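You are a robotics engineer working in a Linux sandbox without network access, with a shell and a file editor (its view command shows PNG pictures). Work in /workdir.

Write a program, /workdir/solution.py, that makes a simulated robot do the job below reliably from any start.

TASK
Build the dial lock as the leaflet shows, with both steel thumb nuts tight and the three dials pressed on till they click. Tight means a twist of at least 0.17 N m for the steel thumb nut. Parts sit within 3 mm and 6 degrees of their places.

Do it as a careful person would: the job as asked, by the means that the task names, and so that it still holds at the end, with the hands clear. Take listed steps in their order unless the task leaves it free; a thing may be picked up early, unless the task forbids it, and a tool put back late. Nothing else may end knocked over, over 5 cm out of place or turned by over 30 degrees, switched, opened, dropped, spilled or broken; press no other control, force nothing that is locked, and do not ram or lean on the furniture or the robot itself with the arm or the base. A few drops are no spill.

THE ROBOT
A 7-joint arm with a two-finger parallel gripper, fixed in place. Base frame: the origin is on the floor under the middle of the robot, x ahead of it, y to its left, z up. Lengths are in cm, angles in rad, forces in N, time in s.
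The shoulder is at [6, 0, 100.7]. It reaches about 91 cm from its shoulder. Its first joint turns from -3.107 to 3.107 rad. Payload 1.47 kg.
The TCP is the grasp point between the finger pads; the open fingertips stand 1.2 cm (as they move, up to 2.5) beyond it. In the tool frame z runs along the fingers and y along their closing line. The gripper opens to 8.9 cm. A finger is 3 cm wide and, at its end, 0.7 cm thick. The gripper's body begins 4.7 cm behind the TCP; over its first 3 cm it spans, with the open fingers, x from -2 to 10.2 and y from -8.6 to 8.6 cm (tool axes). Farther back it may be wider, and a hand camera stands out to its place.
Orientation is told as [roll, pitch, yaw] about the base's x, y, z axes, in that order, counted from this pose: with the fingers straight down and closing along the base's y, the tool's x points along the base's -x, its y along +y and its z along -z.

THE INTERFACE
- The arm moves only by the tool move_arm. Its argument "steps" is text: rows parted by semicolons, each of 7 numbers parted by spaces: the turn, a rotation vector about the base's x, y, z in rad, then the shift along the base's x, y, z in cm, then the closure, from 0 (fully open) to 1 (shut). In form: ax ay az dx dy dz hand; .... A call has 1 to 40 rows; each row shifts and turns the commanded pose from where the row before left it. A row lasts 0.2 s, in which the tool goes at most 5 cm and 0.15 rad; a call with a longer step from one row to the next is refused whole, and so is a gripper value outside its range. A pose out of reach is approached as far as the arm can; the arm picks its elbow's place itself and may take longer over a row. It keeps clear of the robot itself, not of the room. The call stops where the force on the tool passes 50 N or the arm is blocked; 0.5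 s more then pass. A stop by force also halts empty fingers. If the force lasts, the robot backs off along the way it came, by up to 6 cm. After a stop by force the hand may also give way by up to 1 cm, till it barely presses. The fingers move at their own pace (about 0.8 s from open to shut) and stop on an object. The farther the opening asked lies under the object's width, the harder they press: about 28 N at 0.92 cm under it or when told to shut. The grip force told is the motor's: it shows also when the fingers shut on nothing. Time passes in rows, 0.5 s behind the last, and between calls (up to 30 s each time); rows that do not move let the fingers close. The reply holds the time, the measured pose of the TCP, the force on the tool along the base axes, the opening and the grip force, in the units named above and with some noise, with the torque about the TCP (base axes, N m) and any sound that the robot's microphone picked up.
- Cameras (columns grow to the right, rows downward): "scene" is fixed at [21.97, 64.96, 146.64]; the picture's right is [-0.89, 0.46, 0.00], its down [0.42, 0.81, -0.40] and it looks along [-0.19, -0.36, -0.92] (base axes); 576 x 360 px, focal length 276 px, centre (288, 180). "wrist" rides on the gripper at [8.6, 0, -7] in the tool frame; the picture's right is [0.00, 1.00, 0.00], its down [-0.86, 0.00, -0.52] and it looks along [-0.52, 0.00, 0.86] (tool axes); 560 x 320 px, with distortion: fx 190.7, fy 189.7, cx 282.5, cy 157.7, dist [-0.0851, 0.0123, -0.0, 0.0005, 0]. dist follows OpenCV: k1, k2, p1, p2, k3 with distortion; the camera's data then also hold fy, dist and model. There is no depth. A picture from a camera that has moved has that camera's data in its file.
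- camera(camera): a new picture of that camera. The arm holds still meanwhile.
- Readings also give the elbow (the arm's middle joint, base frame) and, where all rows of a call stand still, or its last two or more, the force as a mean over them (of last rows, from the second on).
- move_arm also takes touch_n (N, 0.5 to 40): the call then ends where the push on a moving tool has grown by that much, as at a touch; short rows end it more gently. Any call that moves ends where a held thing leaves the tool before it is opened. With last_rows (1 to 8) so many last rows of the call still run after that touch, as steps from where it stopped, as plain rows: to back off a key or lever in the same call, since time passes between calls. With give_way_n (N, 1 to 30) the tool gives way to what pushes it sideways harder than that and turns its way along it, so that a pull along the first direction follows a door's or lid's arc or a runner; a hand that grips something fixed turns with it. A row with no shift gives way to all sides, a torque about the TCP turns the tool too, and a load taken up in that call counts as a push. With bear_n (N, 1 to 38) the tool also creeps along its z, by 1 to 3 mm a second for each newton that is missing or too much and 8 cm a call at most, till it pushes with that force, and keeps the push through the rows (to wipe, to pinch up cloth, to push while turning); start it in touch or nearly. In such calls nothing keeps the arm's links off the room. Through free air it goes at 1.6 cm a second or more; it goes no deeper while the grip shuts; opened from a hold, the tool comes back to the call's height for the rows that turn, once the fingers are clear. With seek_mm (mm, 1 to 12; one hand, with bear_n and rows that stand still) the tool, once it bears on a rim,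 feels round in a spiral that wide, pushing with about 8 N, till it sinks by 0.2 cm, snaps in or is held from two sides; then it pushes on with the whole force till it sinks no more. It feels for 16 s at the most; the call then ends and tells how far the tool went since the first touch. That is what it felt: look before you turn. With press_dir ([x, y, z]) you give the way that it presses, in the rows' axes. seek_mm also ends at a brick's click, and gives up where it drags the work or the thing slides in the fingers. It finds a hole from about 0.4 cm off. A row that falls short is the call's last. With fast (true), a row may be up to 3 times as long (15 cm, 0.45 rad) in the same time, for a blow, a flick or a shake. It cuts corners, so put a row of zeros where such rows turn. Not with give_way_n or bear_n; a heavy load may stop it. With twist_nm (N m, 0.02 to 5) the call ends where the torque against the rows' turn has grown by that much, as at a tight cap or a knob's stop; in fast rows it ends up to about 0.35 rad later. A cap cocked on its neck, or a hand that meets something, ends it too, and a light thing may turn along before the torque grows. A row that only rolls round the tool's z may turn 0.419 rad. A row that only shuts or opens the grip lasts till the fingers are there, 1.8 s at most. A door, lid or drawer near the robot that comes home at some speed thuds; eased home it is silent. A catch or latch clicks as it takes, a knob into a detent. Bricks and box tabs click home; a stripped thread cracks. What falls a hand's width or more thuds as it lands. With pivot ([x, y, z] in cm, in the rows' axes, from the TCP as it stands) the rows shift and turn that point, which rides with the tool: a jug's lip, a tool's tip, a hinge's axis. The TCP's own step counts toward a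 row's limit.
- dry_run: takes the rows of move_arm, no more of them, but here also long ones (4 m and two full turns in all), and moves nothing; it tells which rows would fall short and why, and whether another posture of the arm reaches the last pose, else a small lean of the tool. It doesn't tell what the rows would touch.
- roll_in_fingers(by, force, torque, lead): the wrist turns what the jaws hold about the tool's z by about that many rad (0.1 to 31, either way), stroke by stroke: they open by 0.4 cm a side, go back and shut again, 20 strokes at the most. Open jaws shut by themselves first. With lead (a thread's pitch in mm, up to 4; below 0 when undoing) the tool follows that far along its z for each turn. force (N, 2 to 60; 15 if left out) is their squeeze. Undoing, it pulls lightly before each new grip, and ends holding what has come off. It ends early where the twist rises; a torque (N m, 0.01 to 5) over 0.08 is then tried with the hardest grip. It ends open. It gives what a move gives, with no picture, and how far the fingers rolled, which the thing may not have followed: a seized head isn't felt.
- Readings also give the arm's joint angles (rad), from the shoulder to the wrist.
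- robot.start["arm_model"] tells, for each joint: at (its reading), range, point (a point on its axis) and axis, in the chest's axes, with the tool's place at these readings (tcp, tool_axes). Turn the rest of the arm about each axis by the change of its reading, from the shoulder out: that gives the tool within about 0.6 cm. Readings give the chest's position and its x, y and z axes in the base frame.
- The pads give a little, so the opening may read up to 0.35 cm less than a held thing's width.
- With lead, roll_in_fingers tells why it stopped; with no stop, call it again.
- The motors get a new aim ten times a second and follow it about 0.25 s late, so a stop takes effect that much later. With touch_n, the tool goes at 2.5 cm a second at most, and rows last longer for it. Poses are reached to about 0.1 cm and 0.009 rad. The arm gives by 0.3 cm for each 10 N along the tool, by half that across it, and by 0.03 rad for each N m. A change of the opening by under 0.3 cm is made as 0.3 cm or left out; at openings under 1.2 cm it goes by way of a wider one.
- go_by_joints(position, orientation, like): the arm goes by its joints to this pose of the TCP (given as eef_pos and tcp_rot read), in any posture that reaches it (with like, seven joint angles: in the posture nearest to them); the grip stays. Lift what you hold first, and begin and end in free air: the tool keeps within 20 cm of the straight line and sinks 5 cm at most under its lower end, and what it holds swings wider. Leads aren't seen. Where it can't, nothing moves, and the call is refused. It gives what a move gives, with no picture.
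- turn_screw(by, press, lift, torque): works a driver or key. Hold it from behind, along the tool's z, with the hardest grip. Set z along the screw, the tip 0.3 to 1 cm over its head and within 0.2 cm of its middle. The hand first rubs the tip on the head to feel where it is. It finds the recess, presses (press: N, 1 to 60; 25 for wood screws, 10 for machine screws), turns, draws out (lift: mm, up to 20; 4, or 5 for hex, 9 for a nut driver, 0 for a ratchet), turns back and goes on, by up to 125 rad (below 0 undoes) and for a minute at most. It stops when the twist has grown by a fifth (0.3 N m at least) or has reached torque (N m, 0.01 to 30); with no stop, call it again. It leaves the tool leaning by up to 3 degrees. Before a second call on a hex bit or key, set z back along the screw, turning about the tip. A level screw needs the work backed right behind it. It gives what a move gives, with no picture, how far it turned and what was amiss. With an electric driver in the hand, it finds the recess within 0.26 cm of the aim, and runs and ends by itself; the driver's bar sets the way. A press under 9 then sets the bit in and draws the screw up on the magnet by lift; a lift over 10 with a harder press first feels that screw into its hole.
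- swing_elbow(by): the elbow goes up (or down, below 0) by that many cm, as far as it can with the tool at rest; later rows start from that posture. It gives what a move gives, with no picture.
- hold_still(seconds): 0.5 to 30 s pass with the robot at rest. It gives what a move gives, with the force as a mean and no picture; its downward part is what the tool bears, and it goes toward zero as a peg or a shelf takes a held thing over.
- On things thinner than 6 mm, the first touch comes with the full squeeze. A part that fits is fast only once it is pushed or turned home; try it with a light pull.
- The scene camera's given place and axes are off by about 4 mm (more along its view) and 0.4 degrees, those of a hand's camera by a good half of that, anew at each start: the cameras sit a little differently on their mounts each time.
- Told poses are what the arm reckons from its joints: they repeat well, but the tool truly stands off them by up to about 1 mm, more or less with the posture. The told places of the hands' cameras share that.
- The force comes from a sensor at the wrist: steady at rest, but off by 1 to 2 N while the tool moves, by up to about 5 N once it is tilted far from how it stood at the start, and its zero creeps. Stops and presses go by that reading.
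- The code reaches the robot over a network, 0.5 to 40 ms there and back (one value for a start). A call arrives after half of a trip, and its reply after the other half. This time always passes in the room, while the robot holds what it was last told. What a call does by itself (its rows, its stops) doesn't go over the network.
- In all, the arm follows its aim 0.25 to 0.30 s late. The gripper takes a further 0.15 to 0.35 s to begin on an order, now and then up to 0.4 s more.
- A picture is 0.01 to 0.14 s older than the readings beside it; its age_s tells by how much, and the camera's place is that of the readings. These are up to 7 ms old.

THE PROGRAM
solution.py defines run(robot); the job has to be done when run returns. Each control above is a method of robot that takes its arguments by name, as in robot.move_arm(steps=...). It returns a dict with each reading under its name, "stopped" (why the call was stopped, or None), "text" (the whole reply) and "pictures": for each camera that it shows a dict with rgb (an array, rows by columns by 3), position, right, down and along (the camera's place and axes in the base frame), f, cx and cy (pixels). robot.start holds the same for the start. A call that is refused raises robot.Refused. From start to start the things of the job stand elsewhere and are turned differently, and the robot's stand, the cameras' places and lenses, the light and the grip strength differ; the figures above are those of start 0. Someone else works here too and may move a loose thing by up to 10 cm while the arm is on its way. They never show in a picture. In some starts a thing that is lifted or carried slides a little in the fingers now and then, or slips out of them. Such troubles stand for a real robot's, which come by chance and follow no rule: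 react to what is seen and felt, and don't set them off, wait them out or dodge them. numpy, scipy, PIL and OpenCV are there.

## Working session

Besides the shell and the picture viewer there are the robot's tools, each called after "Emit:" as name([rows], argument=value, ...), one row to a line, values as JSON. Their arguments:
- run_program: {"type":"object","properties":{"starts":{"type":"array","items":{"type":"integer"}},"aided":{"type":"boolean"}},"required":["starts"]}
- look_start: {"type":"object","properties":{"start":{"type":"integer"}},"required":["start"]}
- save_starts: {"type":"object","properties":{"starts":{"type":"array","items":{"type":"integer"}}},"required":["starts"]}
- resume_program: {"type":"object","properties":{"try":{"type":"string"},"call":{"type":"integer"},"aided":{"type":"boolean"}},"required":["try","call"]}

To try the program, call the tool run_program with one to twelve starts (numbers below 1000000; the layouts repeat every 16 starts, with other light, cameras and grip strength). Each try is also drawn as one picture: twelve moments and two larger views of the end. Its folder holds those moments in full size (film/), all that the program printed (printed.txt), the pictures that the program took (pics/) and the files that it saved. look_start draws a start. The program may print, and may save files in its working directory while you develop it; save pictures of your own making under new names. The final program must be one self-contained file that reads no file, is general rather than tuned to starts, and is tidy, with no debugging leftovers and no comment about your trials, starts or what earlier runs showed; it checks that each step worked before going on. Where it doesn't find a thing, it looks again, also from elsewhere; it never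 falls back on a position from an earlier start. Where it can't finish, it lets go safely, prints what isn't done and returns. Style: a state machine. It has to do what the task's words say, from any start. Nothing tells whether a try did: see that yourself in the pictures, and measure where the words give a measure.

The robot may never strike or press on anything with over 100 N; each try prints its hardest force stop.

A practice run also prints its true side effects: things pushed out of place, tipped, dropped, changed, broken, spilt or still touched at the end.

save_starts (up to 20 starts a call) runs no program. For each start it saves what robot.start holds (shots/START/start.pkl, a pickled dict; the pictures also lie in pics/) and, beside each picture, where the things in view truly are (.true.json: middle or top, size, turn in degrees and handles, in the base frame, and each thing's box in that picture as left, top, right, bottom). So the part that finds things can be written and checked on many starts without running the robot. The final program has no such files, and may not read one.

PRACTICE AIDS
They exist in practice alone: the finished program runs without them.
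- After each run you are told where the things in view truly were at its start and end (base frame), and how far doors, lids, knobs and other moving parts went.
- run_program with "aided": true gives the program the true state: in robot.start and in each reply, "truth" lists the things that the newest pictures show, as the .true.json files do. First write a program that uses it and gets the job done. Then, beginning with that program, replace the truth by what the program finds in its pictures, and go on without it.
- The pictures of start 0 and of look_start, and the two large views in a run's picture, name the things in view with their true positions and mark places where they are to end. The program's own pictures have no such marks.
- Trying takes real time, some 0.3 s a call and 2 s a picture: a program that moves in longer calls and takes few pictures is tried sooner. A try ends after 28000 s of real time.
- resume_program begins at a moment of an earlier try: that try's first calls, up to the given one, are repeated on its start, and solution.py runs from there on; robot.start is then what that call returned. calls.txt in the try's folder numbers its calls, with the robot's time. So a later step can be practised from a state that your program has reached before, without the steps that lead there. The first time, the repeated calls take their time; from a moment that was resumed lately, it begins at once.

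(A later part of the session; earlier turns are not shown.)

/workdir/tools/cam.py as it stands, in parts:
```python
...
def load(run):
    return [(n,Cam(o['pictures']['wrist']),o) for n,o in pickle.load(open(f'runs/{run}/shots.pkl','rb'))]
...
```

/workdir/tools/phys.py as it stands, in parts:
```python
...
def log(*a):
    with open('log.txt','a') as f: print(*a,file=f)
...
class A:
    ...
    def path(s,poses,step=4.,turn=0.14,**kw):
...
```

```bash
mkdir -p /workdir/src && cd /workdir && cat > src/a_head.py <<'E'
"""Builds the dial lock: three code wheels, locking bar, cover, two thumb nuts, three dials.

Lengths are in cm, angles in rad. The lock's frame has X to the right as seen from the
robot, Y away from it and Z up from the table top.
"""
from dataclasses import dataclass, field

import cv2
import numpy as np
from scipy import ndimage, optimize
from scipy.spatial.transform import Rotation

UP = np.array([0.0, 0.0, 1.0])
TABLE = 74.0                      # nominal height of the table top; measured with the case


def wrap(angle):
    return (angle + np.pi) % (2 * np.pi) - np.pi


def ramp(value, low, high):
    return np.clip((value - low) / (high - low), 0.0, 1.0)


def along(angle):
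    return np.array([np.cos(angle), np.sin(angle), 0.0])


def about_z(angle):
    return Rotation.from_euler("z", angle).as_matrix()


@dataclass
class Pose:
    """The place of a thing's foot and its turn about the vertical."""
    at: np.ndarray
    yaw: float = 0.0

    def world(self, points):
        return self.at + np.asarray(points, float) @ about_z(self.yaw).T

    def local(self, points):
        return (np.asarray(points, float) - self.at) @ about_z(self.yaw)

E
cat > src/b_view.py <<'E'

# ---------------------------------------------------------------- pictures

WOOD_TINT = np.array([0.20, 0.33])      # log(R/G), log(G/B) of the table, roughly
GREY_TINT = np.array([-0.16, -0.30])    # of colourless things, counted from the table's


class View:
    """A wrist picture: its camera model, and its colours measured against the table's."""

    def __init__(self, picture, mount):
        self.mount = mount              # shift and turn of the camera on its mount
        self.told_place = np.array(picture["position"], float)
        axes = np.array([picture["right"], picture["down"], picture["along"]], float)
        self.told_axes = Rotation.from_matrix(axes).as_matrix()
        self.focal = np.array([picture["f"], picture.get("fy", picture["f"])])
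        self.centre = np.array([picture["cx"], picture["cy"]])
        self.dist = np.array(picture.get("dist", np.zeros(5)), float)
        self.maps = self._colour_maps(picture["rgb"].astype(np.float32) + 8)

    def _colour_maps(self, rgb):
        logs = np.log(cv2.GaussianBlur(rgb, (0, 0), 0.6))
        tint = logs[..., :2] - logs[..., 1:]
        wood, is_wood = WOOD_TINT, np.ones(rgb.shape[:2], bool)
        for width in (0.10, 0.07, 0.05):
            near = np.linalg.norm((tint - wood) / (1.0, 1.7), axis=2) < width
            if near.any():
                wood, is_wood = np.median(tint[near], axis=0), near
        red, yellow = np.moveaxis(tint - wood, 2, 0)
        light = logs[..., 1] - np.median(logs[..., 1][is_wood])
        grey = wood + GREY_TINT
        balanced = rgb * np.exp([-grey[0], 0.0, grey[1]]) / np.median(rgb[..., 1][is_wood])
        rows, cols = np.indices(light.shape)
        side, down = abs(cols - self.centre[0]) / self.focal[0], (rows - self.centre[1]) / self.focal[1]
        hand = (down > 0.72) | ((down > 0.16) & (side > 0.3) & (side < 0.42 + 0.85 * down))
        maps = {
            "seen": ~hand,
            "wood": ramp(np.hypot(red / 0.13, yellow / 0.24), 1.0, 0.6) * ramp(light, -1.2, -0.9),
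            "yellow": ramp(yellow, 0.22, 0.45) * ramp(red, 0.45, 0.3),
            "grey": ramp(yellow, -0.10, -0.22) * ramp(red, -0.42, -0.3) * ramp(red, 0.05, -0.05),
            "dark": ramp(light, -0.45, -0.8) * ramp(yellow, -0.05, -0.18),
            "red": ramp(red, 0.3, 0.55),
            "blue": ramp(red, -0.28, -0.42) * ramp(yellow, -0.4, -0.6),
            "light": balanced.mean(axis=2),
            "warmth": balanced @ (0.5, 0.5, -1.0),
            "redness": balanced @ (1.0, -1.0, 0.0),
        }
        return {name: values.astype(np.float32) for name, values in maps.items()}

    def camera(self, mount=None):
        mount = self.mount if mount is None else mount
        return (self.told_place + mount[:3] @ self.told_axes,
                Rotation.from_rotvec(mount[3:]).as_matrix() @ self.told_axes)

    def project(self, points, mount=None):
        place, axes = self.camera(mount)
        ray = (points - place) @ axes.T
        x, y = np.moveaxis(np.clip(ray[..., :2] / np.maximum(ray[..., 2:], 1e-3), -3, 3), -1, 0)
        k1, k2, p1, p2, k3 = self.dist
        r2 = x * x + y * y
        gain = 1 + r2 * (k1 + r2 * (k2 + r2 * k3))
        bent = np.stack([x * gain + 2 * p1 * x * y + p2 * (r2 + 2 * x * x),
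                         y * gain + p1 * (r2 + 2 * y * y) + 2 * p2 * x * y], axis=-1)
        return bent * self.focal + self.centre

    def read(self, name, pixels):
        pixels = pixels.astype(np.float32)
        return cv2.remap(self.maps[name], pixels[..., 0], pixels[..., 1], cv2.INTER_LINEAR)

    def sample(self, name, points):
        """The map's values where these points of the room show; 0 where they don't."""
        pixels = self.project(np.atleast_2d(points)[None] if np.ndim(points) < 3 else points)
        values = self.read(name, pixels) * (self.read("seen", pixels) > 0.99)
        return values.reshape(np.shape(points)[:-1])


def grid(half, cell):
    """Points of a square in the plane z = 0, rows along y."""
    line = np.arange(-round(half / cell), round(half / cell) + 1) * cell
    x, y = np.meshgrid(line, line)
    return np.dstack([x, y, np.zeros_like(x)])

E
cat > src/c_search.py <<'E'

# ---------------------------------------------------------------- finding things by colour

def box(length, width, shift=0.0):
    return lambda x, y: (abs(x) <= length / 2) & (abs(y - shift) <= width / 2)


def frame(length, width, band):
    return lambda x, y: box(length, width)(x, y) & ~box(length - 2 * band, width - 2 * band)(x, y)


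def ends(inner, outer, width):
    return lambda x, y: (abs(x) >= inner) & box(2 * outer, width)(x, y)


def ring(inner, outer):
    return lambda x, y: (np.hypot(x, y) >= inner) & (np.hypot(x, y) <= outer)


@dataclass
class Pattern:
    """A look from above: terms of (colour, region, share that rules out, share that is sure)."""
    height: float
    half: float
    turns: int
    terms: list


PATTERNS = {
    "case": Pattern(2.2, 16, 60, [("yellow", frame(26.8, 8.8, 1.2), 0.3, 1.0),
                                  ("grey", box(22, 4), 0.4, 0.9),
                                  ("yellow", frame(31, 13, 1.2), 0.5, 0.1)]),
    "cover": Pattern(2.0, 15, 60, [("dark", box(23.4, 5.2), 0.5, 1.0),
                                   ("dark", ends(9, 11.8, 5.2), 0.4, 0.9),
                                   ("dark", frame(28, 9.6, 1.2), 0.6, 0.1)]),
    "bar": Pattern(0.7, 10, 90, [("yellow", box(14.4, 0.8), 0.4, 1.0),
                                 ("yellow", ends(5.5, 7.3, 0.8), 0.3, 0.8),
                                 ("yellow", ends(8.2, 9.6, 0.8), 0.75, 0.1),
                                 ("yellow", frame(17, 4.4, 0.8), 0.6, 0.2)]),
    "red": Pattern(0.8, 4, 1, [("red", ring(0, 1.5), 0.5, 1.0), ("red", ring(2.3, 3.2), 0.25, 0.05),
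                               ("wood", ring(2.2, 3.2), 0.1, 0.4)]),
    "blue": Pattern(0.8, 4, 1, [("blue", ring(0, 1.5), 0.5, 1.0), ("blue", ring(2.3, 3.2), 0.25, 0.05),
                                ("wood", ring(2.2, 3.2), 0.1, 0.4)]),
    "grey": Pattern(1.4, 4, 1, [("grey", ring(0, 1.2), 0.3, 1.0), ("wood", ring(1.9, 2.7), 0.25, 0.8)]),
}


def search(view, pattern, centre, half, cell=0.25):
    """All (score, pose) at which the pattern shows round a point of the table, best first."""
    points = grid(half + pattern.half, cell) + centre
    maps = {name: view.sample(name, points + pattern.height * UP)
            for name in {term[0] for term in pattern.terms} | {"seen"}}
    patch = grid(pattern.half, cell)
    best, best_yaw = np.zeros((2,) + points.shape[:2])
    for yaw in np.arange(pattern.turns) * np.pi / pattern.turns:
        x, y, _ = np.moveaxis(patch @ about_z(yaw), 2, 0)
        score = 1.0
        for name, region, low, high in pattern.terms:
            mask = region(x, y).astype(np.float32)
            share = cv2.filter2D(maps[name], -1, mask / mask.sum(), borderType=cv2.BORDER_CONSTANT)
            score = score * ramp(share, low, high)
        best_yaw[score > best] = yaw
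        best = np.maximum(best, score)
    best = ndimage.gaussian_filter(best, 0.7)
    peaks = (best > 0.15) & (best == ndimage.maximum_filter(best, round(2.5 / cell)))
    peaks &= np.linalg.norm(points - centre, axis=2) <= half
    found = [(best[i, j], Pose(points[i, j], best_yaw[i, j])) for i, j in np.argwhere(peaks)]
    return sorted(found, key=lambda hit: -hit[0])

E
cat > tools/ds.py <<'E'
import sys,glob,json,pickle,ast,re,numpy as np,cv2
def lib(*parts):
    g={'__name__':'lib'}
    import types; m=types.ModuleType('lib'); sys.modules['lib']=m
    for f in sorted(glob.glob('/workdir/src/*.py')):
        if not parts or f.split('/')[-1][0] in parts: exec(compile(open(f).read(),f,'exec'),m.__dict__)
    return m
RUN={0:'006',12:'006',14:'008',15:'008'}
def rundir(s): return '/workdir/runs/%s_start%d'%(RUN.get(s,'007'),s)
def pic(f):
    j=json.load(open(f[:-4]+'.json')); j['rgb']=cv2.imread(f)[...,::-1].copy(); return j
def survey(s): return [pic(f) for f in sorted(glob.glob(rundir(s)+'/pics/*wrist.png'))[1:5]]
def truth0(s):
    T=[];cur=None
    for l in open('/workdir/view/all.txt'):
        if l[0]!=' ': cur=int(l.split()[0])
        elif cur==s: T.append(ast.literal_eval(l.strip()))
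    return T
E
cat > /tmp/t1.py <<'E'
import sys,time; sys.path.insert(0,'/workdir/tools')
from ds import *
L=lib()
for s in range(16):
    T=truth0(s); out=[]; t0=time.time(); hits={}
    V=[L.View(p,np.zeros(6)) for p in survey(s)]
    for k,v in enumerate(V):
        c=v.told_place*[1,1,0]+[0,0,74]
        for n,P in L.PATTERNS.items():
            for sc,p in L.search(v,P,c,36,0.3): hits.setdefault(n,[]).append((sc,p,k))
    sc,case,k=max(hits['case'],key=lambda h:h[0])
    if (case.at[:2]-[6,0])@L.along(case.yaw+np.pi/2)[:2]<0: case.yaw-=np.pi
    print(s,'case',round(sc,2),case.at[:2].round(1),round(np.degrees(case.yaw)),[round(h[0],2) for h in hits['case']],'t',round(time.time()-t0,1))
    names={'cover':['black lock cover'],'bar':['locking bar'],'red':['red code wheel'],'blue':['blue code wheel'],'grey':['white code wheel','number dial','steel thumb nut']}
    line='';fl=''
    for n,nm in names.items():
        used=set()
        for t in T:
            if t['name'] in nm:
                m=[i for i,h in enumerate(hits.get(n,[])) if np.linalg.norm(h[1].at[:2]-t['centre'][:2])<2]; used|=set(m)
                q=case.local(t['centre'])
                line+=' %s(%.0f,%.0f)%.2f'%(t['name'].split()[-1] if n=='grey' else n,q[0],q[1],max([hits[n][i][0] for i in m]+[0]))
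        for i,h in enumerate(hits.get(n,[])):
            if i not in used:
                q=case.local(h[1].at); 
                if abs(q[0])<48 and -30<q[1]<28: fl+=' %s(%.0f,%.0f)%.2f'%(n,q[0],q[1],h[0])
    print('   ',line); print('    FALSE',fl)
E
python3 /tmp/t1.py
```

```text
0 case 0.41 [45.6 46.6] -45 [np.float64(0.29), np.float64(0.41)] t 13.9
     cover(-6,-16)0.00 bar(11,-8)0.66 red(-25,-9)0.64 blue(-30,2)0.46 dial(21,-16)0.96 dial(27,-6)0.99 dial(23,10)0.99 nut(-4,9)0.92 nut(13,8)0.93 wheel(-21,7)0.99
    FALSE  cover(-11,-27)0.31 bar(6,-4)0.90 bar(5,4)0.48 bar(13,-2)0.23 bar(11,-5)0.16 bar(-6,-4)0.79 bar(6,-4)0.75 bar(-1,-4)0.42 bar(2,-4)0.40 bar(11,-5)0.19 grey(10,13)0.52 grey(-13,3)0.44 grey(-13,-1)0.36 grey(10,19)0.32 grey(18,-25)0.21 grey(7,-25)0.21 grey(36,4)0.21 grey(36,18)0.21 grey(22,-25)0.20 grey(36,-16)0.20 grey(36,-10)0.20 grey(36,12)0.20 grey(36,9)0.20 grey(7,12)0.19 grey(36,-1)0.19 grey(36,-6)0.19 grey(2,13)0.19 grey(-7,13)0.19 grey(11,24)0.18 grey(13,-25)0.17 grey(-9,-2)0.15 grey(-16,-20)0.54 grey(-17,-17)0.54 grey(-30,13)0.42 grey(10,13)0.38 grey(-31,16)0.38 grey(12,3)0.33 grey(11,15)0.31 grey(-45,-16)0.31 grey(-8,-19)0.26 grey(-4,-18)0.26 grey(-13,13)0.23 grey(-13,-25)0.23 grey(-4,-25)0.21 grey(-38,-25)0.21 grey(-18,-25)0.21 grey(-43,-25)0.21 grey(1,-25)0.21 grey(-45,-6)0.20 grey(-4,-14)0.20 grey(-11,-20)0.20 grey(-1,-18)0.20 grey(5,12)0.19 grey(-23,14)0.19 grey(-8,-15)0.19 grey(-0,12)0.19 grey(-24,13)0.18 grey(-6,13)0.18 grey(-9,13)0.18 grey(-26,13)0.18 grey(-19,13)0.18 grey(-31,2)0.16 grey(38,-0)0.22 grey(38,8)0.22 grey(38,-6)0.21 grey(38,-16)0.21 grey(38,5)0.21 grey(38,-20)0.21 grey(38,-10)0.21 grey(30,-26)0.20 grey(39,-17)0.21 grey(39,-20)0.19
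1 case 0.57 [49.4 36.1] -45 [np.float64(0.56), np.float64(0.57)] t 14.5
     cover(-17,-16)0.00 bar(10,-16)0.62 red(-10,13)0.76 blue(-23,10)0.48 dial(1,-10)0.98 dial(19,-7)0.99 dial(17,1)0.99 nut(-0,-17)0.74 nut(17,-18)0.29 wheel(-36,7)1.00
    FALSE  bar(6,-4)0.68 bar(5,4)0.54 bar(-4,-4)0.43 bar(-2,4)0.28 bar(11,-10)0.26 bar(12,-6)0.25 bar(-5,-4)0.62 bar(7,-4)0.60 bar(-0,-4)0.33 bar(-6,4)0.30 bar(6,4)0.18 grey(23,18)0.41 grey(-16,20)0.38 grey(25,21)0.32 grey(-21,11)0.32 grey(-12,-1)0.28 grey(-12,2)0.23 grey(0,20)0.22 grey(36,-12)0.21 grey(36,-21)0.21 grey(-3,-25)0.20 grey(36,-7)0.20 grey(36,3)0.20 grey(36,-16)0.20 grey(13,-25)0.20 grey(36,-3)0.20 grey(-2,19)0.19 grey(36,19)0.19 grey(36,7)0.19 grey(5,19)0.19 grey(-10,20)0.19 grey(6,-25)0.19 grey(10,18)0.19 grey(36,13)0.18 grey(36,17)0.18 grey(17,18)0.18 grey(-6,19)0.18 grey(-28,-19)0.53 grey(-27,-21)0.52 grey(-17,20)0.51 grey(-45,-16)0.44 grey(-46,-6)0.38 grey(-17,26)0.33 grey(-18,-19)0.26 grey(-14,-17)0.25 grey(-11,-16)0.21 grey(-8,-25)0.21 grey(-47,-25)0.21 grey(-22,-25)0.21 grey(-20,-15)0.20 grey(-15,-13)0.19 grey(-13,-25)0.19 grey(-26,-25)0.19 grey(-12,19)0.19 grey(1,19)0.19 grey(-4,19)0.19 grey(-8,25)0.18 grey(-8,19)0.18 grey(13,-25)0.23 grey(18,-26)0.22 grey(37,-5)0.22 grey(25,-26)0.21 grey(37,-20)0.21 grey(37,4)0.21 grey(37,9)0.20 grey(37,2)0.20 grey(37,16)0.20 grey(37,-16)0.20 grey(37,-10)0.20 grey(33,-26)0.20 grey(37,-13)0.20 grey(21,-26)0.19
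2 case 0.26 [42.3 35.8] -45 [np.float64(0.26), np.float64(0.25)] t 14.1
     cover(-10,-18)0.46 bar(31,-5)0.59 red(-25,18)0.78 blue(-13,9)0.52 dial(13,-20)0.98 dial(18,-13)0.96 dial(24,2)0.99 nut(-3,-6)0.00 nut(3,6)0.70 wheel(-22,-4)0.99
    FALSE  bar(6,4)0.69 bar(7,-4)0.61 bar(1,4)0.41 bar(31,-3)0.23 bar(-6,4)0.63 bar(5,4)0.59 bar(-1,4)0.25 grey(0,-18)0.51 grey(-0,-15)0.49 grey(22,15)0.46 grey(-12,2)0.40 grey(-1,18)0.36 grey(-11,20)0.35 grey(-14,9)0.26 grey(25,21)0.26 grey(35,13)0.22 grey(14,-24)0.21 grey(35,-9)0.20 grey(35,19)0.20 grey(10,-24)0.20 grey(35,26)0.20 grey(35,-3)0.19 grey(26,25)0.19 grey(35,1)0.19 grey(35,-5)0.19 grey(35,7)0.19 grey(35,6)0.19 grey(35,17)0.19 grey(13,16)0.19 grey(4,17)0.18 grey(6,17)0.18 grey(8,17)0.18 grey(17,15)0.18 grey(-22,-17)0.53 grey(-21,-20)0.52 grey(-17,20)0.50 grey(-45,-15)0.43 grey(0,18)0.32 grey(-17,23)0.31 grey(-46,-6)0.30 grey(-13,-20)0.28 grey(-17,26)0.27 grey(-8,-20)0.27 grey(-10,19)0.27 grey(-7,-25)0.26 grey(-18,-25)0.21 grey(12,0)0.21 grey(-6,-20)0.21 grey(-2,-19)0.20 grey(-4,18)0.19 grey(5,16)0.19 grey(13,15)0.19 grey(7,16)0.19 grey(9,16)0.19 grey(-15,-16)0.18 grey(-8,-15)0.18 grey(-4,-15)0.16 grey(23,15)0.52 grey(37,-5)0.21 grey(29,-25)0.21 grey(37,-11)0.21 grey(37,-1)0.21 grey(37,9)0.21 grey(37,-17)0.21 grey(37,14)0.21 grey(23,-25)0.21 grey(16,-25)0.20 grey(37,22)0.20 grey(37,18)0.20 grey(37,-21)0.20 grey(18,-25)0.20 grey(33,-25)0.20 grey(24,18)0.19 grey(17,15)0.19 grey(38,-10)0.22 grey(38,-4)0.21 grey(38,-13)0.17
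3 case 0.17 [50.1 -9.3] -90 [np.float64(0.17)] t 14.4
     cover(-8,-19)0.00 bar(23,-11)0.51 red(-22,-2)0.77 blue(4,-6)0.44 dial(31,-18)0.00 dial(10,-17)0.99 dial(17,-1)0.98 nut(19,-18)0.27 nut(8,7)0.78 wheel(-7,8)0.99
    FALSE  bar(-5,3)0.96 bar(-5,-5)0.69 bar(7,4)0.58 bar(3,4)0.31 bar(-2,4)0.28 bar(7,-4)0.71 bar(6,4)0.24 bar(10,4)0.23 grey(-13,19)0.53 grey(-18,-17)0.45 grey(-28,-25)0.24 grey(-31,-25)0.22 grey(-14,25)0.21 grey(-9,19)0.21 grey(-37,-26)0.24 grey(-44,-26)0.24 grey(-32,-26)0.23 grey(-41,-26)0.22 grey(-18,-17)0.51 grey(-12,19)0.50 grey(4,20)0.37 grey(-6,20)0.34 grey(-5,20)0.34 grey(8,20)0.31 grey(-14,24)0.29 grey(22,21)0.21 grey(-4,-17)0.21 grey(16,20)0.20 grey(-10,-17)0.20 grey(3,-18)0.49 grey(28,21)0.40 grey(-12,19)0.36 grey(28,24)0.32 grey(4,20)0.31 grey(3,-21)0.30 grey(-7,20)0.28 grey(10,-25)0.24 grey(37,15)0.24 grey(37,-12)0.22 grey(37,20)0.22 grey(37,28)0.22 grey(37,25)0.22 grey(37,-5)0.22 grey(37,8)0.22 grey(-4,-17)0.21 grey(37,-8)0.21 grey(37,0)0.21 grey(21,20)0.20 grey(9,20)0.19 grey(18,20)0.19 grey(14,20)0.19 grey(-2,-18)0.15
4 case 0.41 [49.3 43. ] -45 [np.float64(0.41), np.float64(0.33)] t 14.6
     cover(-15,-12)0.49 bar(20,-19)0.60 red(-3,8)0.71 blue(8,-12)0.55 dial(2,-10)0.99 dial(25,-3)0.99 dial(25,19)0.99 nut(19,0)0.79 nut(21,5)0.91 wheel(-10,7)0.97
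    FALSE  bar(6,-4)0.76 bar(0,-4)0.48 bar(5,4)0.42 bar(-1,4)0.18 bar(-6,-4)0.76 bar(7,-4)0.73 bar(1,-4)0.42 grey(12,18)0.52 grey(-5,-10)0.44 grey(-12,-1)0.40 grey(-12,3)0.34 grey(13,24)0.32 grey(-13,-10)0.22 grey(13,-25)0.21 grey(36,4)0.21 grey(-18,-10)0.21 grey(2,-25)0.21 grey(17,-25)0.20 grey(36,-8)0.20 grey(36,-15)0.20 grey(36,-1)0.20 grey(36,13)0.20 grey(36,17)0.19 grey(8,17)0.19 grey(36,-20)0.19 grey(-1,18)0.19 grey(-4,19)0.19 grey(36,8)0.19 grey(7,-26)0.16 grey(-26,-14)0.53 grey(-26,-10)0.51 grey(-4,-10)0.46 grey(13,3)0.38 grey(-45,-16)0.36 grey(-17,-14)0.29 grey(-13,-14)0.28 grey(-46,-6)0.25 grey(-9,-26)0.22 grey(-18,-25)0.22 grey(-27,22)0.21 grey(-47,-25)0.21 grey(-23,-25)0.21 grey(-7,-14)0.20 grey(-4,-25)0.20 grey(-42,-25)0.20 grey(-4,19)0.19 grey(-14,20)0.19 grey(2,18)0.19 grey(-19,21)0.19 grey(-10,20)0.19 grey(-13,-10)0.19 grey(-8,19)0.18 grey(-18,-10)0.18 grey(-22,21)0.18 grey(37,-4)0.21 grey(37,-12)0.21 grey(37,-21)0.21 grey(32,-26)0.21 grey(37,1)0.20 grey(37,4)0.20 grey(37,-8)0.20 grey(27,-26)0.20 grey(37,10)0.20 grey(23,-26)0.20 grey(38,-16)0.22 grey(38,-22)0.20
5 case 0.55 [41.8 42.7] -45 [np.float64(0.25), np.float64(0.55)] t 14.1
     cover(-17,-15)0.00 bar(-1,8)0.83 red(2,-10)0.00 blue(-30,8)0.25 dial(11,-18)0.98 dial(10,-8)0.98 dial(21,-14)0.94 nut(27,5)0.80 nut(21,13)0.88 wheel(-18,7)0.99
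    FALSE  cover(-8,-23)0.16 bar(6,-4)0.89 bar(5,4)0.70 bar(-6,-4)0.71 bar(0,-4)0.59 bar(6,-4)0.48 bar(-6,4)0.45 bar(5,4)0.27 bar(-1,4)0.16 grey(13,18)0.44 grey(-13,3)0.41 grey(14,24)0.37 grey(-13,-2)0.34 grey(36,23)0.21 grey(19,-25)0.21 grey(36,9)0.20 grey(36,-9)0.20 grey(6,-25)0.20 grey(36,15)0.20 grey(15,-25)0.19 grey(36,4)0.19 grey(36,-1)0.19 grey(36,-5)0.19 grey(-3,19)0.17 grey(1,19)0.16 grey(-8,20)0.16 grey(-10,-2)0.16 grey(4,18)0.16 grey(-6,-15)0.53 grey(-7,-12)0.53 grey(-28,-15)0.46 grey(-26,21)0.35 grey(-45,-15)0.34 grey(-27,24)0.33 grey(13,18)0.32 grey(-48,-15)0.29 grey(-14,-17)0.24 grey(12,1)0.24 grey(-29,6)0.24 grey(-45,-6)0.23 grey(-19,-18)0.23 grey(-13,-25)0.20 grey(-41,-25)0.20 grey(-11,-17)0.20 grey(3,-25)0.19 grey(-2,-25)0.19 grey(-16,-25)0.19 grey(-20,-14)0.19 grey(-15,-13)0.18 grey(-19,20)0.16 grey(-4,19)0.16 grey(2,18)0.16 grey(4,18)0.16 grey(-9,20)0.16 grey(-22,20)0.15 grey(-14,20)0.15 grey(23,-25)0.22 grey(37,10)0.21 grey(37,3)0.21 grey(37,8)0.21 grey(28,-25)0.21 grey(37,-8)0.21 grey(37,-16)0.21 grey(37,-20)0.20 grey(37,-3)0.20 grey(34,-25)0.18 grey(37,14)0.18 grey(39,-11)0.21 grey(39,-13)0.21
6 case 0.33 [45.8 46.9] -45 [np.float64(0.28), np.float64(0.33)] t 14.6
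     cover(-15,-17)0.61 bar(28,6)0.91 red(-25,1)0.70 blue(-14,7)0.44 dial(22,-9)0.99 dial(31,-14)0.99 dial(15,6)1.00 nut(8,-7)0.67 nut(4,5)0.92 wheel(-17,1)0.99
    FALSE  cover(-7,-28)0.40 bar(6,-4)0.92 bar(5,5)0.45 bar(-6,-4)0.78 bar(6,-4)0.72 bar(-1,-4)0.43 bar(3,-4)0.41 grey(20,22)0.47 grey(-13,3)0.27 grey(30,11)0.26 grey(18,-25)0.22 grey(22,-25)0.21 grey(36,3)0.21 grey(7,-25)0.20 grey(37,-17)0.20 grey(3,19)0.19 grey(-1,18)0.19 grey(-4,17)0.19 grey(37,-1)0.19 grey(15,20)0.19 grey(37,-13)0.19 grey(9,20)0.19 grey(37,-11)0.19 grey(11,20)0.19 grey(37,7)0.18 grey(37,17)0.18 grey(-13,-1)0.18 grey(37,-6)0.18 grey(-15,-15)0.15 grey(-4,-18)0.54 grey(-5,-21)0.54 grey(-26,-16)0.52 grey(-25,-12)0.52 grey(-20,16)0.49 grey(13,3)0.39 grey(-21,19)0.34 grey(-14,-20)0.28 grey(-18,-18)0.28 grey(-45,-16)0.27 grey(-4,-26)0.21 grey(-13,-26)0.21 grey(-17,-25)0.21 grey(-11,-20)0.20 grey(-38,-25)0.20 grey(-24,-17)0.20 grey(1,-26)0.20 grey(-44,-25)0.20 grey(-10,-21)0.20 grey(-17,-14)0.20 grey(-13,16)0.19 grey(-12,-16)0.19 grey(3,19)0.19 grey(13,-0)0.18 grey(-6,17)0.18 grey(-2,18)0.18 grey(-46,-6)0.15 grey(38,-0)0.22 grey(38,-6)0.21 grey(38,-21)0.21 grey(38,5)0.21 grey(31,-26)0.21 grey(38,-12)0.21 grey(38,-16)0.20 grey(33,-26)0.20 grey(39,-17)0.21 grey(39,-21)0.20
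7 case 0.43 [41.9 49.8] -45 [np.float64(0.43)] t 14.7
     cover(-13,-17)0.43 bar(9,-11)0.00 red(-5,-6)0.81 blue(-30,-8)0.31 dial(-2,9)0.99 dial(30,-10)0.98 dial(28,20)0.99 nut(20,-15)0.67 nut(23,-2)0.85 wheel(-26,-3)1.00
    FALSE  cover(-3,-27)0.38 bar(6,-3)0.50 bar(13,-3)0.31 bar(6,4)0.24 bar(9,-3)0.17 bar(-6,-4)0.76 bar(6,-4)0.71 bar(1,-4)0.47 bar(-2,-4)0.41 bar(-6,4)0.17 grey(13,21)0.53 grey(-11,-15)0.22 grey(36,18)0.21 grey(23,-25)0.21 grey(36,4)0.20 grey(12,-25)0.20 grey(36,14)0.20 grey(27,-25)0.20 grey(36,-0)0.20 grey(29,-25)0.20 grey(36,-13)0.20 grey(36,-9)0.20 grey(36,-16)0.20 grey(36,-5)0.20 grey(36,10)0.19 grey(2,19)0.19 grey(10,20)0.19 grey(6,19)0.19 grey(-7,-2)0.16 grey(19,-25)0.16 grey(-9,3)0.15 grey(-24,-18)0.53 grey(-3,-16)0.53 grey(-3,-19)0.52 grey(-24,-15)0.51 grey(-26,17)0.44 grey(12,3)0.28 grey(-11,-19)0.27 grey(-31,-9)0.23 grey(-8,-25)0.21 grey(-13,-25)0.21 grey(-15,-19)0.21 grey(1,-25)0.21 grey(-31,-25)0.20 grey(-41,-25)0.20 grey(5,-25)0.20 grey(-35,-25)0.20 grey(-5,18)0.19 grey(-16,-14)0.19 grey(-8,18)0.19 grey(6,19)0.19 grey(-21,17)0.19 grey(2,19)0.19 grey(-10,18)0.19 grey(-17,17)0.19 grey(-14,17)0.19 grey(-1,18)0.18 grey(-12,-15)0.18 grey(-9,-15)0.18 grey(38,-7)0.21 grey(38,-1)0.21 grey(38,5)0.21 grey(38,-19)0.20 grey(38,8)0.20 grey(38,-15)0.20 grey(33,-25)0.20 grey(38,-12)0.20
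8 case 0.65 [42.  43.4] -45 [np.float64(0.65), np.float64(0.45)] t 15.3
     cover(-10,-17)0.62 bar(31,-11)0.68 red(-27,5)0.84 blue(-34,-4)0.64 dial(-11,7)0.99 dial(21,-6)0.99 dial(22,5)1.00 nut(12,11)0.97 nut(21,11)0.94 wheel(8,-9)0.99
    FALSE  cover(-12,-24)0.24 cover(-5,-24)0.16 bar(6,-4)0.70 bar(-6,-4)0.67 bar(6,4)0.54 bar(-5,4)0.33 bar(1,-4)0.33 bar(-6,-4)0.67 bar(2,-4)0.59 bar(6,-4)0.58 bar(-5,4)0.23 grey(29,17)0.45 grey(30,21)0.32 grey(-13,1)0.28 grey(32,25)0.27 grey(6,18)0.27 grey(-5,18)0.22 grey(-13,-1)0.22 grey(36,21)0.21 grey(36,8)0.21 grey(16,-25)0.20 grey(36,15)0.20 grey(22,-25)0.20 grey(6,-25)0.20 grey(36,-8)0.20 grey(20,-25)0.20 grey(22,17)0.20 grey(36,-1)0.20 grey(36,-3)0.20 grey(12,17)0.20 grey(18,17)0.19 grey(36,-13)0.19 grey(36,3)0.19 grey(2,17)0.19 grey(-1,17)0.19 grey(0,-18)0.52 grey(-11,18)0.52 grey(0,-15)0.48 grey(-21,-15)0.33 grey(-11,21)0.31 grey(12,2)0.26 grey(-12,-19)0.24 grey(-8,-19)0.23 grey(13,16)0.21 grey(-16,-25)0.21 grey(-40,-26)0.21 grey(2,17)0.21 grey(-38,-26)0.21 grey(7,17)0.20 grey(-16,-20)0.20 grey(-4,-25)0.20 grey(-4,-19)0.20 grey(-12,-25)0.20 grey(-0,-25)0.20 grey(-3,17)0.19 grey(-8,-14)0.19 grey(3,-25)0.19 grey(-7,17)0.19 grey(-11,28)0.19 grey(-13,-15)0.19 grey(38,3)0.22 grey(38,-5)0.21 grey(38,-13)0.21 grey(38,-9)0.21 grey(38,-19)0.21 grey(38,7)0.21 grey(38,10)0.20 grey(38,14)0.20 grey(23,-26)0.20 grey(30,-26)0.20 grey(27,-26)0.19 grey(34,-25)0.19 grey(39,-12)0.22 grey(39,-14)0.21
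9 case 0.61 [41.8 42.7] -45 [np.float64(0.28), np.float64(0.61)] t 14.6
     cover(-15,-19)0.00 bar(-13,-7)0.64 red(-1,-6)0.85 blue(-23,-0)0.43 dial(2,-18)0.87 dial(17,-12)0.97 dial(27,-14)0.88 nut(29,-7)0.71 nut(20,17)0.90 wheel(9,13)0.99
    FALSE  cover(-12,-25)0.15 bar(5,-4)0.85 bar(6,4)0.68 bar(-6,-4)0.81 bar(1,-4)0.59 bar(7,-4)0.59 bar(-6,4)0.49 bar(4,-4)0.42 bar(-11,-4)0.36 bar(5,4)0.29 bar(0,4)0.18 grey(14,18)0.50 grey(-13,2)0.42 grey(14,24)0.33 grey(-13,-2)0.32 grey(36,23)0.25 grey(36,9)0.21 grey(19,-25)0.20 grey(36,3)0.20 grey(6,-25)0.20 grey(36,15)0.20 grey(36,-8)0.20 grey(36,-3)0.19 grey(7,18)0.18 grey(2,18)0.18 grey(-10,3)0.15 grey(-4,-21)0.53 grey(-4,-18)0.52 grey(-26,20)0.36 grey(-45,-15)0.35 grey(-27,23)0.35 grey(13,18)0.34 grey(-48,-16)0.27 grey(-13,-22)0.26 grey(-45,-6)0.25 grey(-8,19)0.22 grey(13,1)0.21 grey(-17,-21)0.20 grey(-2,-25)0.20 grey(-38,-25)0.20 grey(-41,-25)0.20 grey(3,-25)0.19 grey(-15,-25)0.19 grey(-18,-17)0.19 grey(-9,-22)0.19 grey(-19,20)0.18 grey(-12,-25)0.18 grey(-14,-17)0.18 grey(6,17)0.16 grey(2,18)0.16 grey(-13,18)0.16 grey(-3,18)0.16 grey(37,3)0.22 grey(23,-25)0.22 grey(28,-25)0.21 grey(37,-19)0.21 grey(37,-14)0.21 grey(37,-2)0.21 grey(37,-6)0.21 grey(37,9)0.21 grey(37,-8)0.21 grey(37,14)0.19 grey(34,-25)0.19 grey(37,18)0.19 grey(38,-13)0.22
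10 case 0.61 [49.  35.7] -45 [np.float64(0.55), np.float64(0.51), np.float64(0.61)] t 14.2
     cover(-12,-9)0.00 bar(16,6)0.88 red(-17,4)0.70 blue(2,12)0.50 dial(5,-21)0.96 dial(8,9)0.99 dial(25,-5)0.98 nut(22,-17)0.77 nut(31,1)0.90 wheel(-17,-19)0.99
    FALSE  bar(6,-4)0.71 bar(5,4)0.58 bar(-3,-4)0.41 bar(10,4)0.36 bar(-4,4)0.31 bar(14,2)0.29 bar(-6,-4)0.65 bar(6,-4)0.61 bar(-6,4)0.41 bar(-1,-4)0.35 bar(10,4)0.31 bar(5,4)0.26 bar(2,4)0.17 bar(-1,4)0.15 bar(13,2)0.35 grey(-1,-12)0.52 grey(-1,-8)0.52 grey(-24,-7)0.50 grey(14,17)0.37 grey(-10,18)0.29 grey(-13,-1)0.29 grey(-13,2)0.22 grey(36,8)0.21 grey(36,-20)0.21 grey(36,-6)0.20 grey(36,-12)0.20 grey(-3,-25)0.20 grey(13,-25)0.20 grey(16,25)0.19 grey(36,19)0.19 grey(36,12)0.19 grey(36,4)0.19 grey(9,-25)0.19 grey(36,-16)0.18 grey(36,1)0.18 grey(-23,-11)0.53 grey(-22,-8)0.52 grey(-45,-16)0.47 grey(-25,18)0.44 grey(-46,-6)0.38 grey(-26,21)0.35 grey(3,12)0.35 grey(-26,25)0.31 grey(-7,17)0.28 grey(-18,18)0.23 grey(-8,-25)0.21 grey(-25,-25)0.21 grey(-48,-25)0.21 grey(-17,-12)0.20 grey(-22,-25)0.19 grey(-15,-7)0.18 grey(-0,16)0.17 grey(-11,17)0.17 grey(-22,17)0.17 grey(-18,22)0.17 grey(-11,-12)0.17 grey(-7,22)0.15 grey(13,-25)0.23 grey(18,-25)0.22 grey(36,-4)0.22 grey(25,-25)0.22 grey(37,17)0.21 grey(37,9)0.21 grey(37,4)0.21 grey(37,-19)0.21 grey(36,-9)0.20 grey(37,-16)0.20 grey(32,-25)0.20 grey(36,-0)0.20 grey(30,-26)0.20 grey(37,-12)0.20 grey(21,-25)0.19 grey(38,-18)0.21 grey(37,-13)0.21 grey(38,-22)0.20
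11 case 0.62 [49.4 35.9] -45 [np.float64(0.53), np.float64(0.62)] t 13.4
     cover(-17,-11)0.00 bar(26,-15)0.60 red(-36,0)0.57 blue(1,-11)0.55 dial(6,-20)0.98 dial(7,6)0.92 dial(30,2)0.99 nut(13,-8)0.46 nut(24,5)0.84 wheel(-3,10)0.99
    FALSE  bar(6,-4)0.71 bar(5,4)0.56 bar(-3,-4)0.38 bar(-2,4)0.38 bar(7,-4)0.63 bar(-6,-4)0.61 bar(-5,4)0.34 bar(2,-4)0.33 bar(6,4)0.29 bar(-1,4)0.22 bar(2,4)0.16 grey(-11,16)0.39 grey(-12,19)0.34 grey(29,25)0.30 grey(-15,22)0.27 grey(-12,-1)0.27 grey(-12,3)0.25 grey(-4,-25)0.20 grey(10,-25)0.20 grey(36,-12)0.20 grey(36,-21)0.19 grey(36,8)0.19 grey(13,-25)0.19 grey(36,-7)0.19 grey(6,-25)0.19 grey(36,3)0.19 grey(36,-3)0.19 grey(36,-16)0.19 grey(36,16)0.18 grey(36,12)0.18 grey(6,20)0.17 grey(-2,17)0.17 grey(5,19)0.16 grey(13,21)0.16 grey(17,22)0.16 grey(24,23)0.16 grey(2,18)0.16 grey(-6,17)0.16 grey(21,23)0.16 grey(10,20)0.16 grey(-28,-11)0.52 grey(-28,-8)0.52 grey(-45,-16)0.45 grey(-11,16)0.44 grey(-46,-6)0.38 grey(-15,-14)0.29 grey(-20,-13)0.28 grey(-2,18)0.24 grey(-26,-25)0.20 grey(-22,-25)0.20 grey(-11,-15)0.20 grey(-25,-12)0.20 grey(-8,-25)0.20 grey(-47,-25)0.19 grey(-20,-9)0.19 grey(-13,-25)0.19 grey(-14,-10)0.19 grey(-13,24)0.17 grey(-13,21)0.17 grey(19,-26)0.22 grey(13,-26)0.22 grey(25,-26)0.21 grey(37,-5)0.21 grey(37,-20)0.20 grey(37,4)0.20 grey(31,-26)0.20 grey(37,-10)0.20 grey(37,9)0.19 grey(37,-16)0.19 grey(37,2)0.19 grey(37,17)0.19 grey(38,-12)0.22 grey(38,-7)0.22 grey(38,-19)0.21 grey(38,-23)0.20
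12 case 0.62 [49.6 28.7] -45 [np.float64(0.62), np.float64(0.25)] t 13.0
     cover(-18,-10)0.00 bar(15,-17)0.62 red(-37,-1)0.71 blue(-19,3)0.61 dial(-2,-10)0.98 dial(15,14)0.99 dial(30,3)0.99 nut(15,-3)0.73 nut(29,-16)0.70 wheel(-6,8)1.00
    FALSE  bar(6,-4)0.65 bar(6,4)0.64 bar(-3,-4)0.59 bar(-5,4)0.58 bar(-1,4)0.29 bar(-6,4)0.64 bar(6,4)0.57 bar(-1,4)0.23 grey(-7,-11)0.52 grey(-7,-8)0.52 grey(-15,19)0.41 grey(-17,21)0.39 grey(24,22)0.38 grey(26,24)0.36 grey(2,20)0.33 grey(-20,3)0.30 grey(-9,20)0.30 grey(-19,25)0.29 grey(-17,4)0.29 grey(4,-25)0.21 grey(35,-10)0.20 grey(35,15)0.20 grey(35,-14)0.20 grey(-11,-25)0.20 grey(35,0)0.20 grey(13,21)0.20 grey(0,-25)0.19 grey(35,11)0.19 grey(35,-3)0.19 grey(35,7)0.19 grey(17,21)0.19 grey(9,20)0.19 grey(-2,20)0.19 grey(-4,19)0.19 grey(-28,-8)0.53 grey(-28,-11)0.53 grey(-16,19)0.51 grey(-46,-6)0.34 grey(-7,20)0.31 grey(-20,-12)0.26 grey(-15,-12)0.26 grey(-28,-25)0.21 grey(-17,-25)0.21 grey(-25,-12)0.19 grey(-11,19)0.19 grey(-17,23)0.19 grey(-17,28)0.19 grey(-19,-7)0.19 grey(24,22)0.51 grey(36,14)0.22 grey(36,-20)0.22 grey(36,1)0.21 grey(19,-25)0.21 grey(23,-25)0.21 grey(5,-25)0.20 grey(36,22)0.20 grey(36,-4)0.20 grey(2,-25)0.20 grey(36,-10)0.20 grey(26,-25)0.20 grey(36,10)0.20 grey(36,5)0.20 grey(18,21)0.20 grey(36,-15)0.20 grey(10,-25)0.19 grey(30,-25)0.19 grey(14,20)0.19 grey(13,-25)0.19 grey(33,-25)0.19 grey(37,-3)0.22 grey(37,-8)0.21 grey(37,-20)0.21 grey(37,-16)0.20 grey(34,-27)0.16
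13 case 0.8 [38.3 46.6] -45 [np.float64(0.8)] t 13.3
     cover(-16,-17)0.00 bar(19,-14)0.86 blue(-3,-7)0.64 dial(8,-9)0.00 dial(32,-13)0.50 dial(33,-2)0.96 nut(20,-1)0.89 nut(26,-4)0.82 wheel(-16,-5)0.92
    FALSE  bar(13,-4)0.24 bar(-7,-4)0.74 bar(7,-4)0.71 bar(7,4)0.60 bar(-6,4)0.57 bar(3,-4)0.42 bar(-0,4)0.26 grey(24,-26)0.25 grey(19,7)0.25 grey(-4,-6)0.24 grey(-5,14)0.22 grey(10,-25)0.19 grey(17,27)0.17 grey(13,9)0.16 grey(-27,-15)0.50 grey(-6,-19)0.44 grey(-5,-15)0.39 grey(-19,18)0.32 grey(-20,20)0.30 grey(19,7)0.28 grey(-28,-18)0.28 grey(-3,13)0.26 grey(-13,16)0.25 grey(3,-26)0.20 grey(-11,-25)0.20 grey(-11,-19)0.19 grey(-19,-15)0.19 grey(-24,-14)0.19 grey(-37,-25)0.19 grey(-7,-25)0.19 grey(-14,-15)0.19 grey(-20,24)0.18 grey(8,-26)0.15 grey(6,10)0.15 grey(3,11)0.15 grey(10,9)0.15 grey(38,6)0.30 grey(38,-9)0.25 grey(38,-5)0.23 grey(38,-13)0.21 grey(33,-25)0.21 grey(28,-25)0.19 grey(38,-22)0.18 grey(39,2)0.17 grey(38,10)0.16 grey(47,3)0.15
14 case 0.48 [49.7  0.1] -90 [np.float64(0.48)] t 13.2
     cover(-20,-9)0.79 bar(23,-18)0.45 red(1,-7)0.77 blue(0,8)0.50 dial(-6,-17)0.97 dial(22,-5)0.98 dial(22,3)0.98 nut(8,-8)0.56 nut(8,8)0.80 wheel(-21,7)0.99
    FALSE  bar(6,4)0.72 bar(-5,4)0.70 bar(5,-4)0.55 bar(-4,-5)0.53 bar(-0,-4)0.25 grey(-9,-11)0.54 grey(-31,-7)0.54 grey(-13,14)0.52 grey(-5,15)0.40 grey(4,18)0.39 grey(-46,-15)0.39 grey(-7,15)0.39 grey(-46,-6)0.38 grey(-2,16)0.35 grey(-18,-11)0.28 grey(-22,-11)0.27 grey(-20,-25)0.24 grey(-26,-11)0.23 grey(-23,-25)0.22 grey(-14,-11)0.22 grey(-10,-7)0.22 grey(-29,-11)0.22 grey(-23,-7)0.21 grey(-17,-7)0.21 grey(-15,19)0.20 grey(-16,23)0.20 grey(-45,-12)0.15 grey(-40,-26)0.23 grey(-28,-26)0.23 grey(-34,-26)0.23 grey(-42,-26)0.23 grey(-46,-26)0.23 grey(-22,-26)0.22 grey(-32,-26)0.22 grey(-24,-26)0.22 grey(-10,-11)0.50 grey(-12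,14)0.42 grey(-9,-8)0.38 grey(1,17)0.32 grey(-8,15)0.31 grey(-6,15)0.28 grey(-2,17)0.26 grey(26,25)0.24 grey(7,19)0.24 grey(-16,17)0.20 grey(35,15)0.19 grey(36,10)0.17 grey(36,9)0.17 grey(18,23)0.15 grey(26,24)0.34 grey(3,18)0.27 grey(0,9)0.24 grey(36,15)0.24 grey(26,27)0.23 grey(36,25)0.23 grey(20,-25)0.23 grey(36,20)0.23 grey(36,11)0.22 grey(36,6)0.22 grey(36,-6)0.21 grey(36,0)0.21 grey(36,2)0.21 grey(36,-3)0.19 grey(-1,16)0.19 grey(-4,15)0.19 grey(15,21)0.16 grey(8,19)0.16 grey(12,20)0.16
15 case 0.61 [48.6 36.2] -45 [np.float64(0.54), np.float64(0.61)] t 13.5
     cover(-13,-19)0.00 bar(13,-14)0.73 red(-30,-6)0.69 blue(-26,3)0.59 dial(-7,-8)0.00 dial(24,-20)0.97 dial(28,3)0.99 nut(6,12)0.92 nut(20,-1)0.67 wheel(-34,-13)0.99
    FALSE  bar(6,-4)0.72 bar(6,5)0.56 bar(-2,-3)0.40 bar(-2,5)0.34 bar(-6,-3)0.62 bar(7,-4)0.60 bar(-6,4)0.39 bar(6,4)0.33 bar(2,4)0.17 bar(7,-2)0.20 grey(-2,-20)0.53 grey(-2,-17)0.50 grey(28,18)0.42 grey(-13,25)0.40 grey(-11,22)0.38 grey(30,21)0.31 grey(-12,-1)0.27 grey(-12,2)0.24 grey(-25,5)0.22 grey(6,20)0.21 grey(36,8)0.21 grey(36,-20)0.20 grey(36,-6)0.20 grey(13,-25)0.20 grey(32,24)0.20 grey(36,-9)0.20 grey(36,16)0.20 grey(-4,-25)0.20 grey(36,-2)0.20 grey(36,12)0.19 grey(36,2)0.19 grey(36,-14)0.19 grey(36,-15)0.19 grey(23,18)0.19 grey(18,18)0.19 grey(3,20)0.19 grey(12,19)0.19 grey(8,19)0.19 grey(-7,21)0.19 grey(6,-25)0.18 grey(-1,20)0.18 grey(-24,-20)0.53 grey(-24,-17)0.52 grey(-12,21)0.51 grey(-45,-15)0.37 grey(-45,-6)0.30 grey(-11,27)0.29 grey(-11,-21)0.27 grey(-15,-21)0.27 grey(-25,-25)0.21 grey(-47,-25)0.21 grey(-21,-25)0.20 grey(-20,-21)0.20 grey(-7,-21)0.20 grey(-7,-25)0.20 grey(-10,-25)0.20 grey(-1,20)0.19 grey(-8,20)0.19 grey(-11,-16)0.18 grey(-5,20)0.18 grey(-16,-16)0.18 grey(29,18)0.52 grey(14,-25)0.22 grey(19,-25)0.22 grey(25,-25)0.21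 grey(37,-4)0.20 grey(37,10)0.20 grey(37,5)0.20 grey(37,17)0.20 grey(37,-19)0.20 grey(32,-25)0.20 grey(37,-16)0.20 grey(37,2)0.20 grey(37,-9)0.20 grey(37,-12)0.19 grey(22,-25)0.18 grey(38,-19)0.21 grey(38,-14)0.21 grey(38,-11)0.20
```

```bash
cd /workdir && cat > /tmp/t2.py <<'E'
import sys,time; sys.path.insert(0,'/workdir/tools')
from ds import *
L=lib(); rows=[]
for s,k,c in [(3,2,(50,-9)),(2,0,(42,36)),(0,1,(45,46))]:
    p=survey(s)[k]; v=L.View(p,np.zeros(6)); P=L.grid(27,0.15)+[c[0]-3,c[1]-3,76.2]
    px=v.project(P).astype(np.float32); im=cv2.remap(p['rgb'],px[...,0],px[...,1],1)
    a=np.dstack([v.sample('yellow',P),v.sample('grey',P),v.sample('dark',P)])*255
    b=np.dstack([v.sample('red',P),v.sample('wood',P),v.sample('blue',P)])*255
    rows.append(np.hstack([im,a,b]).astype(np.uint8))
cv2.imwrite('view/a.png',np.vstack(rows)[...,::-1])
E
python3 /tmp/t2.py
```

```text
(no output)
```

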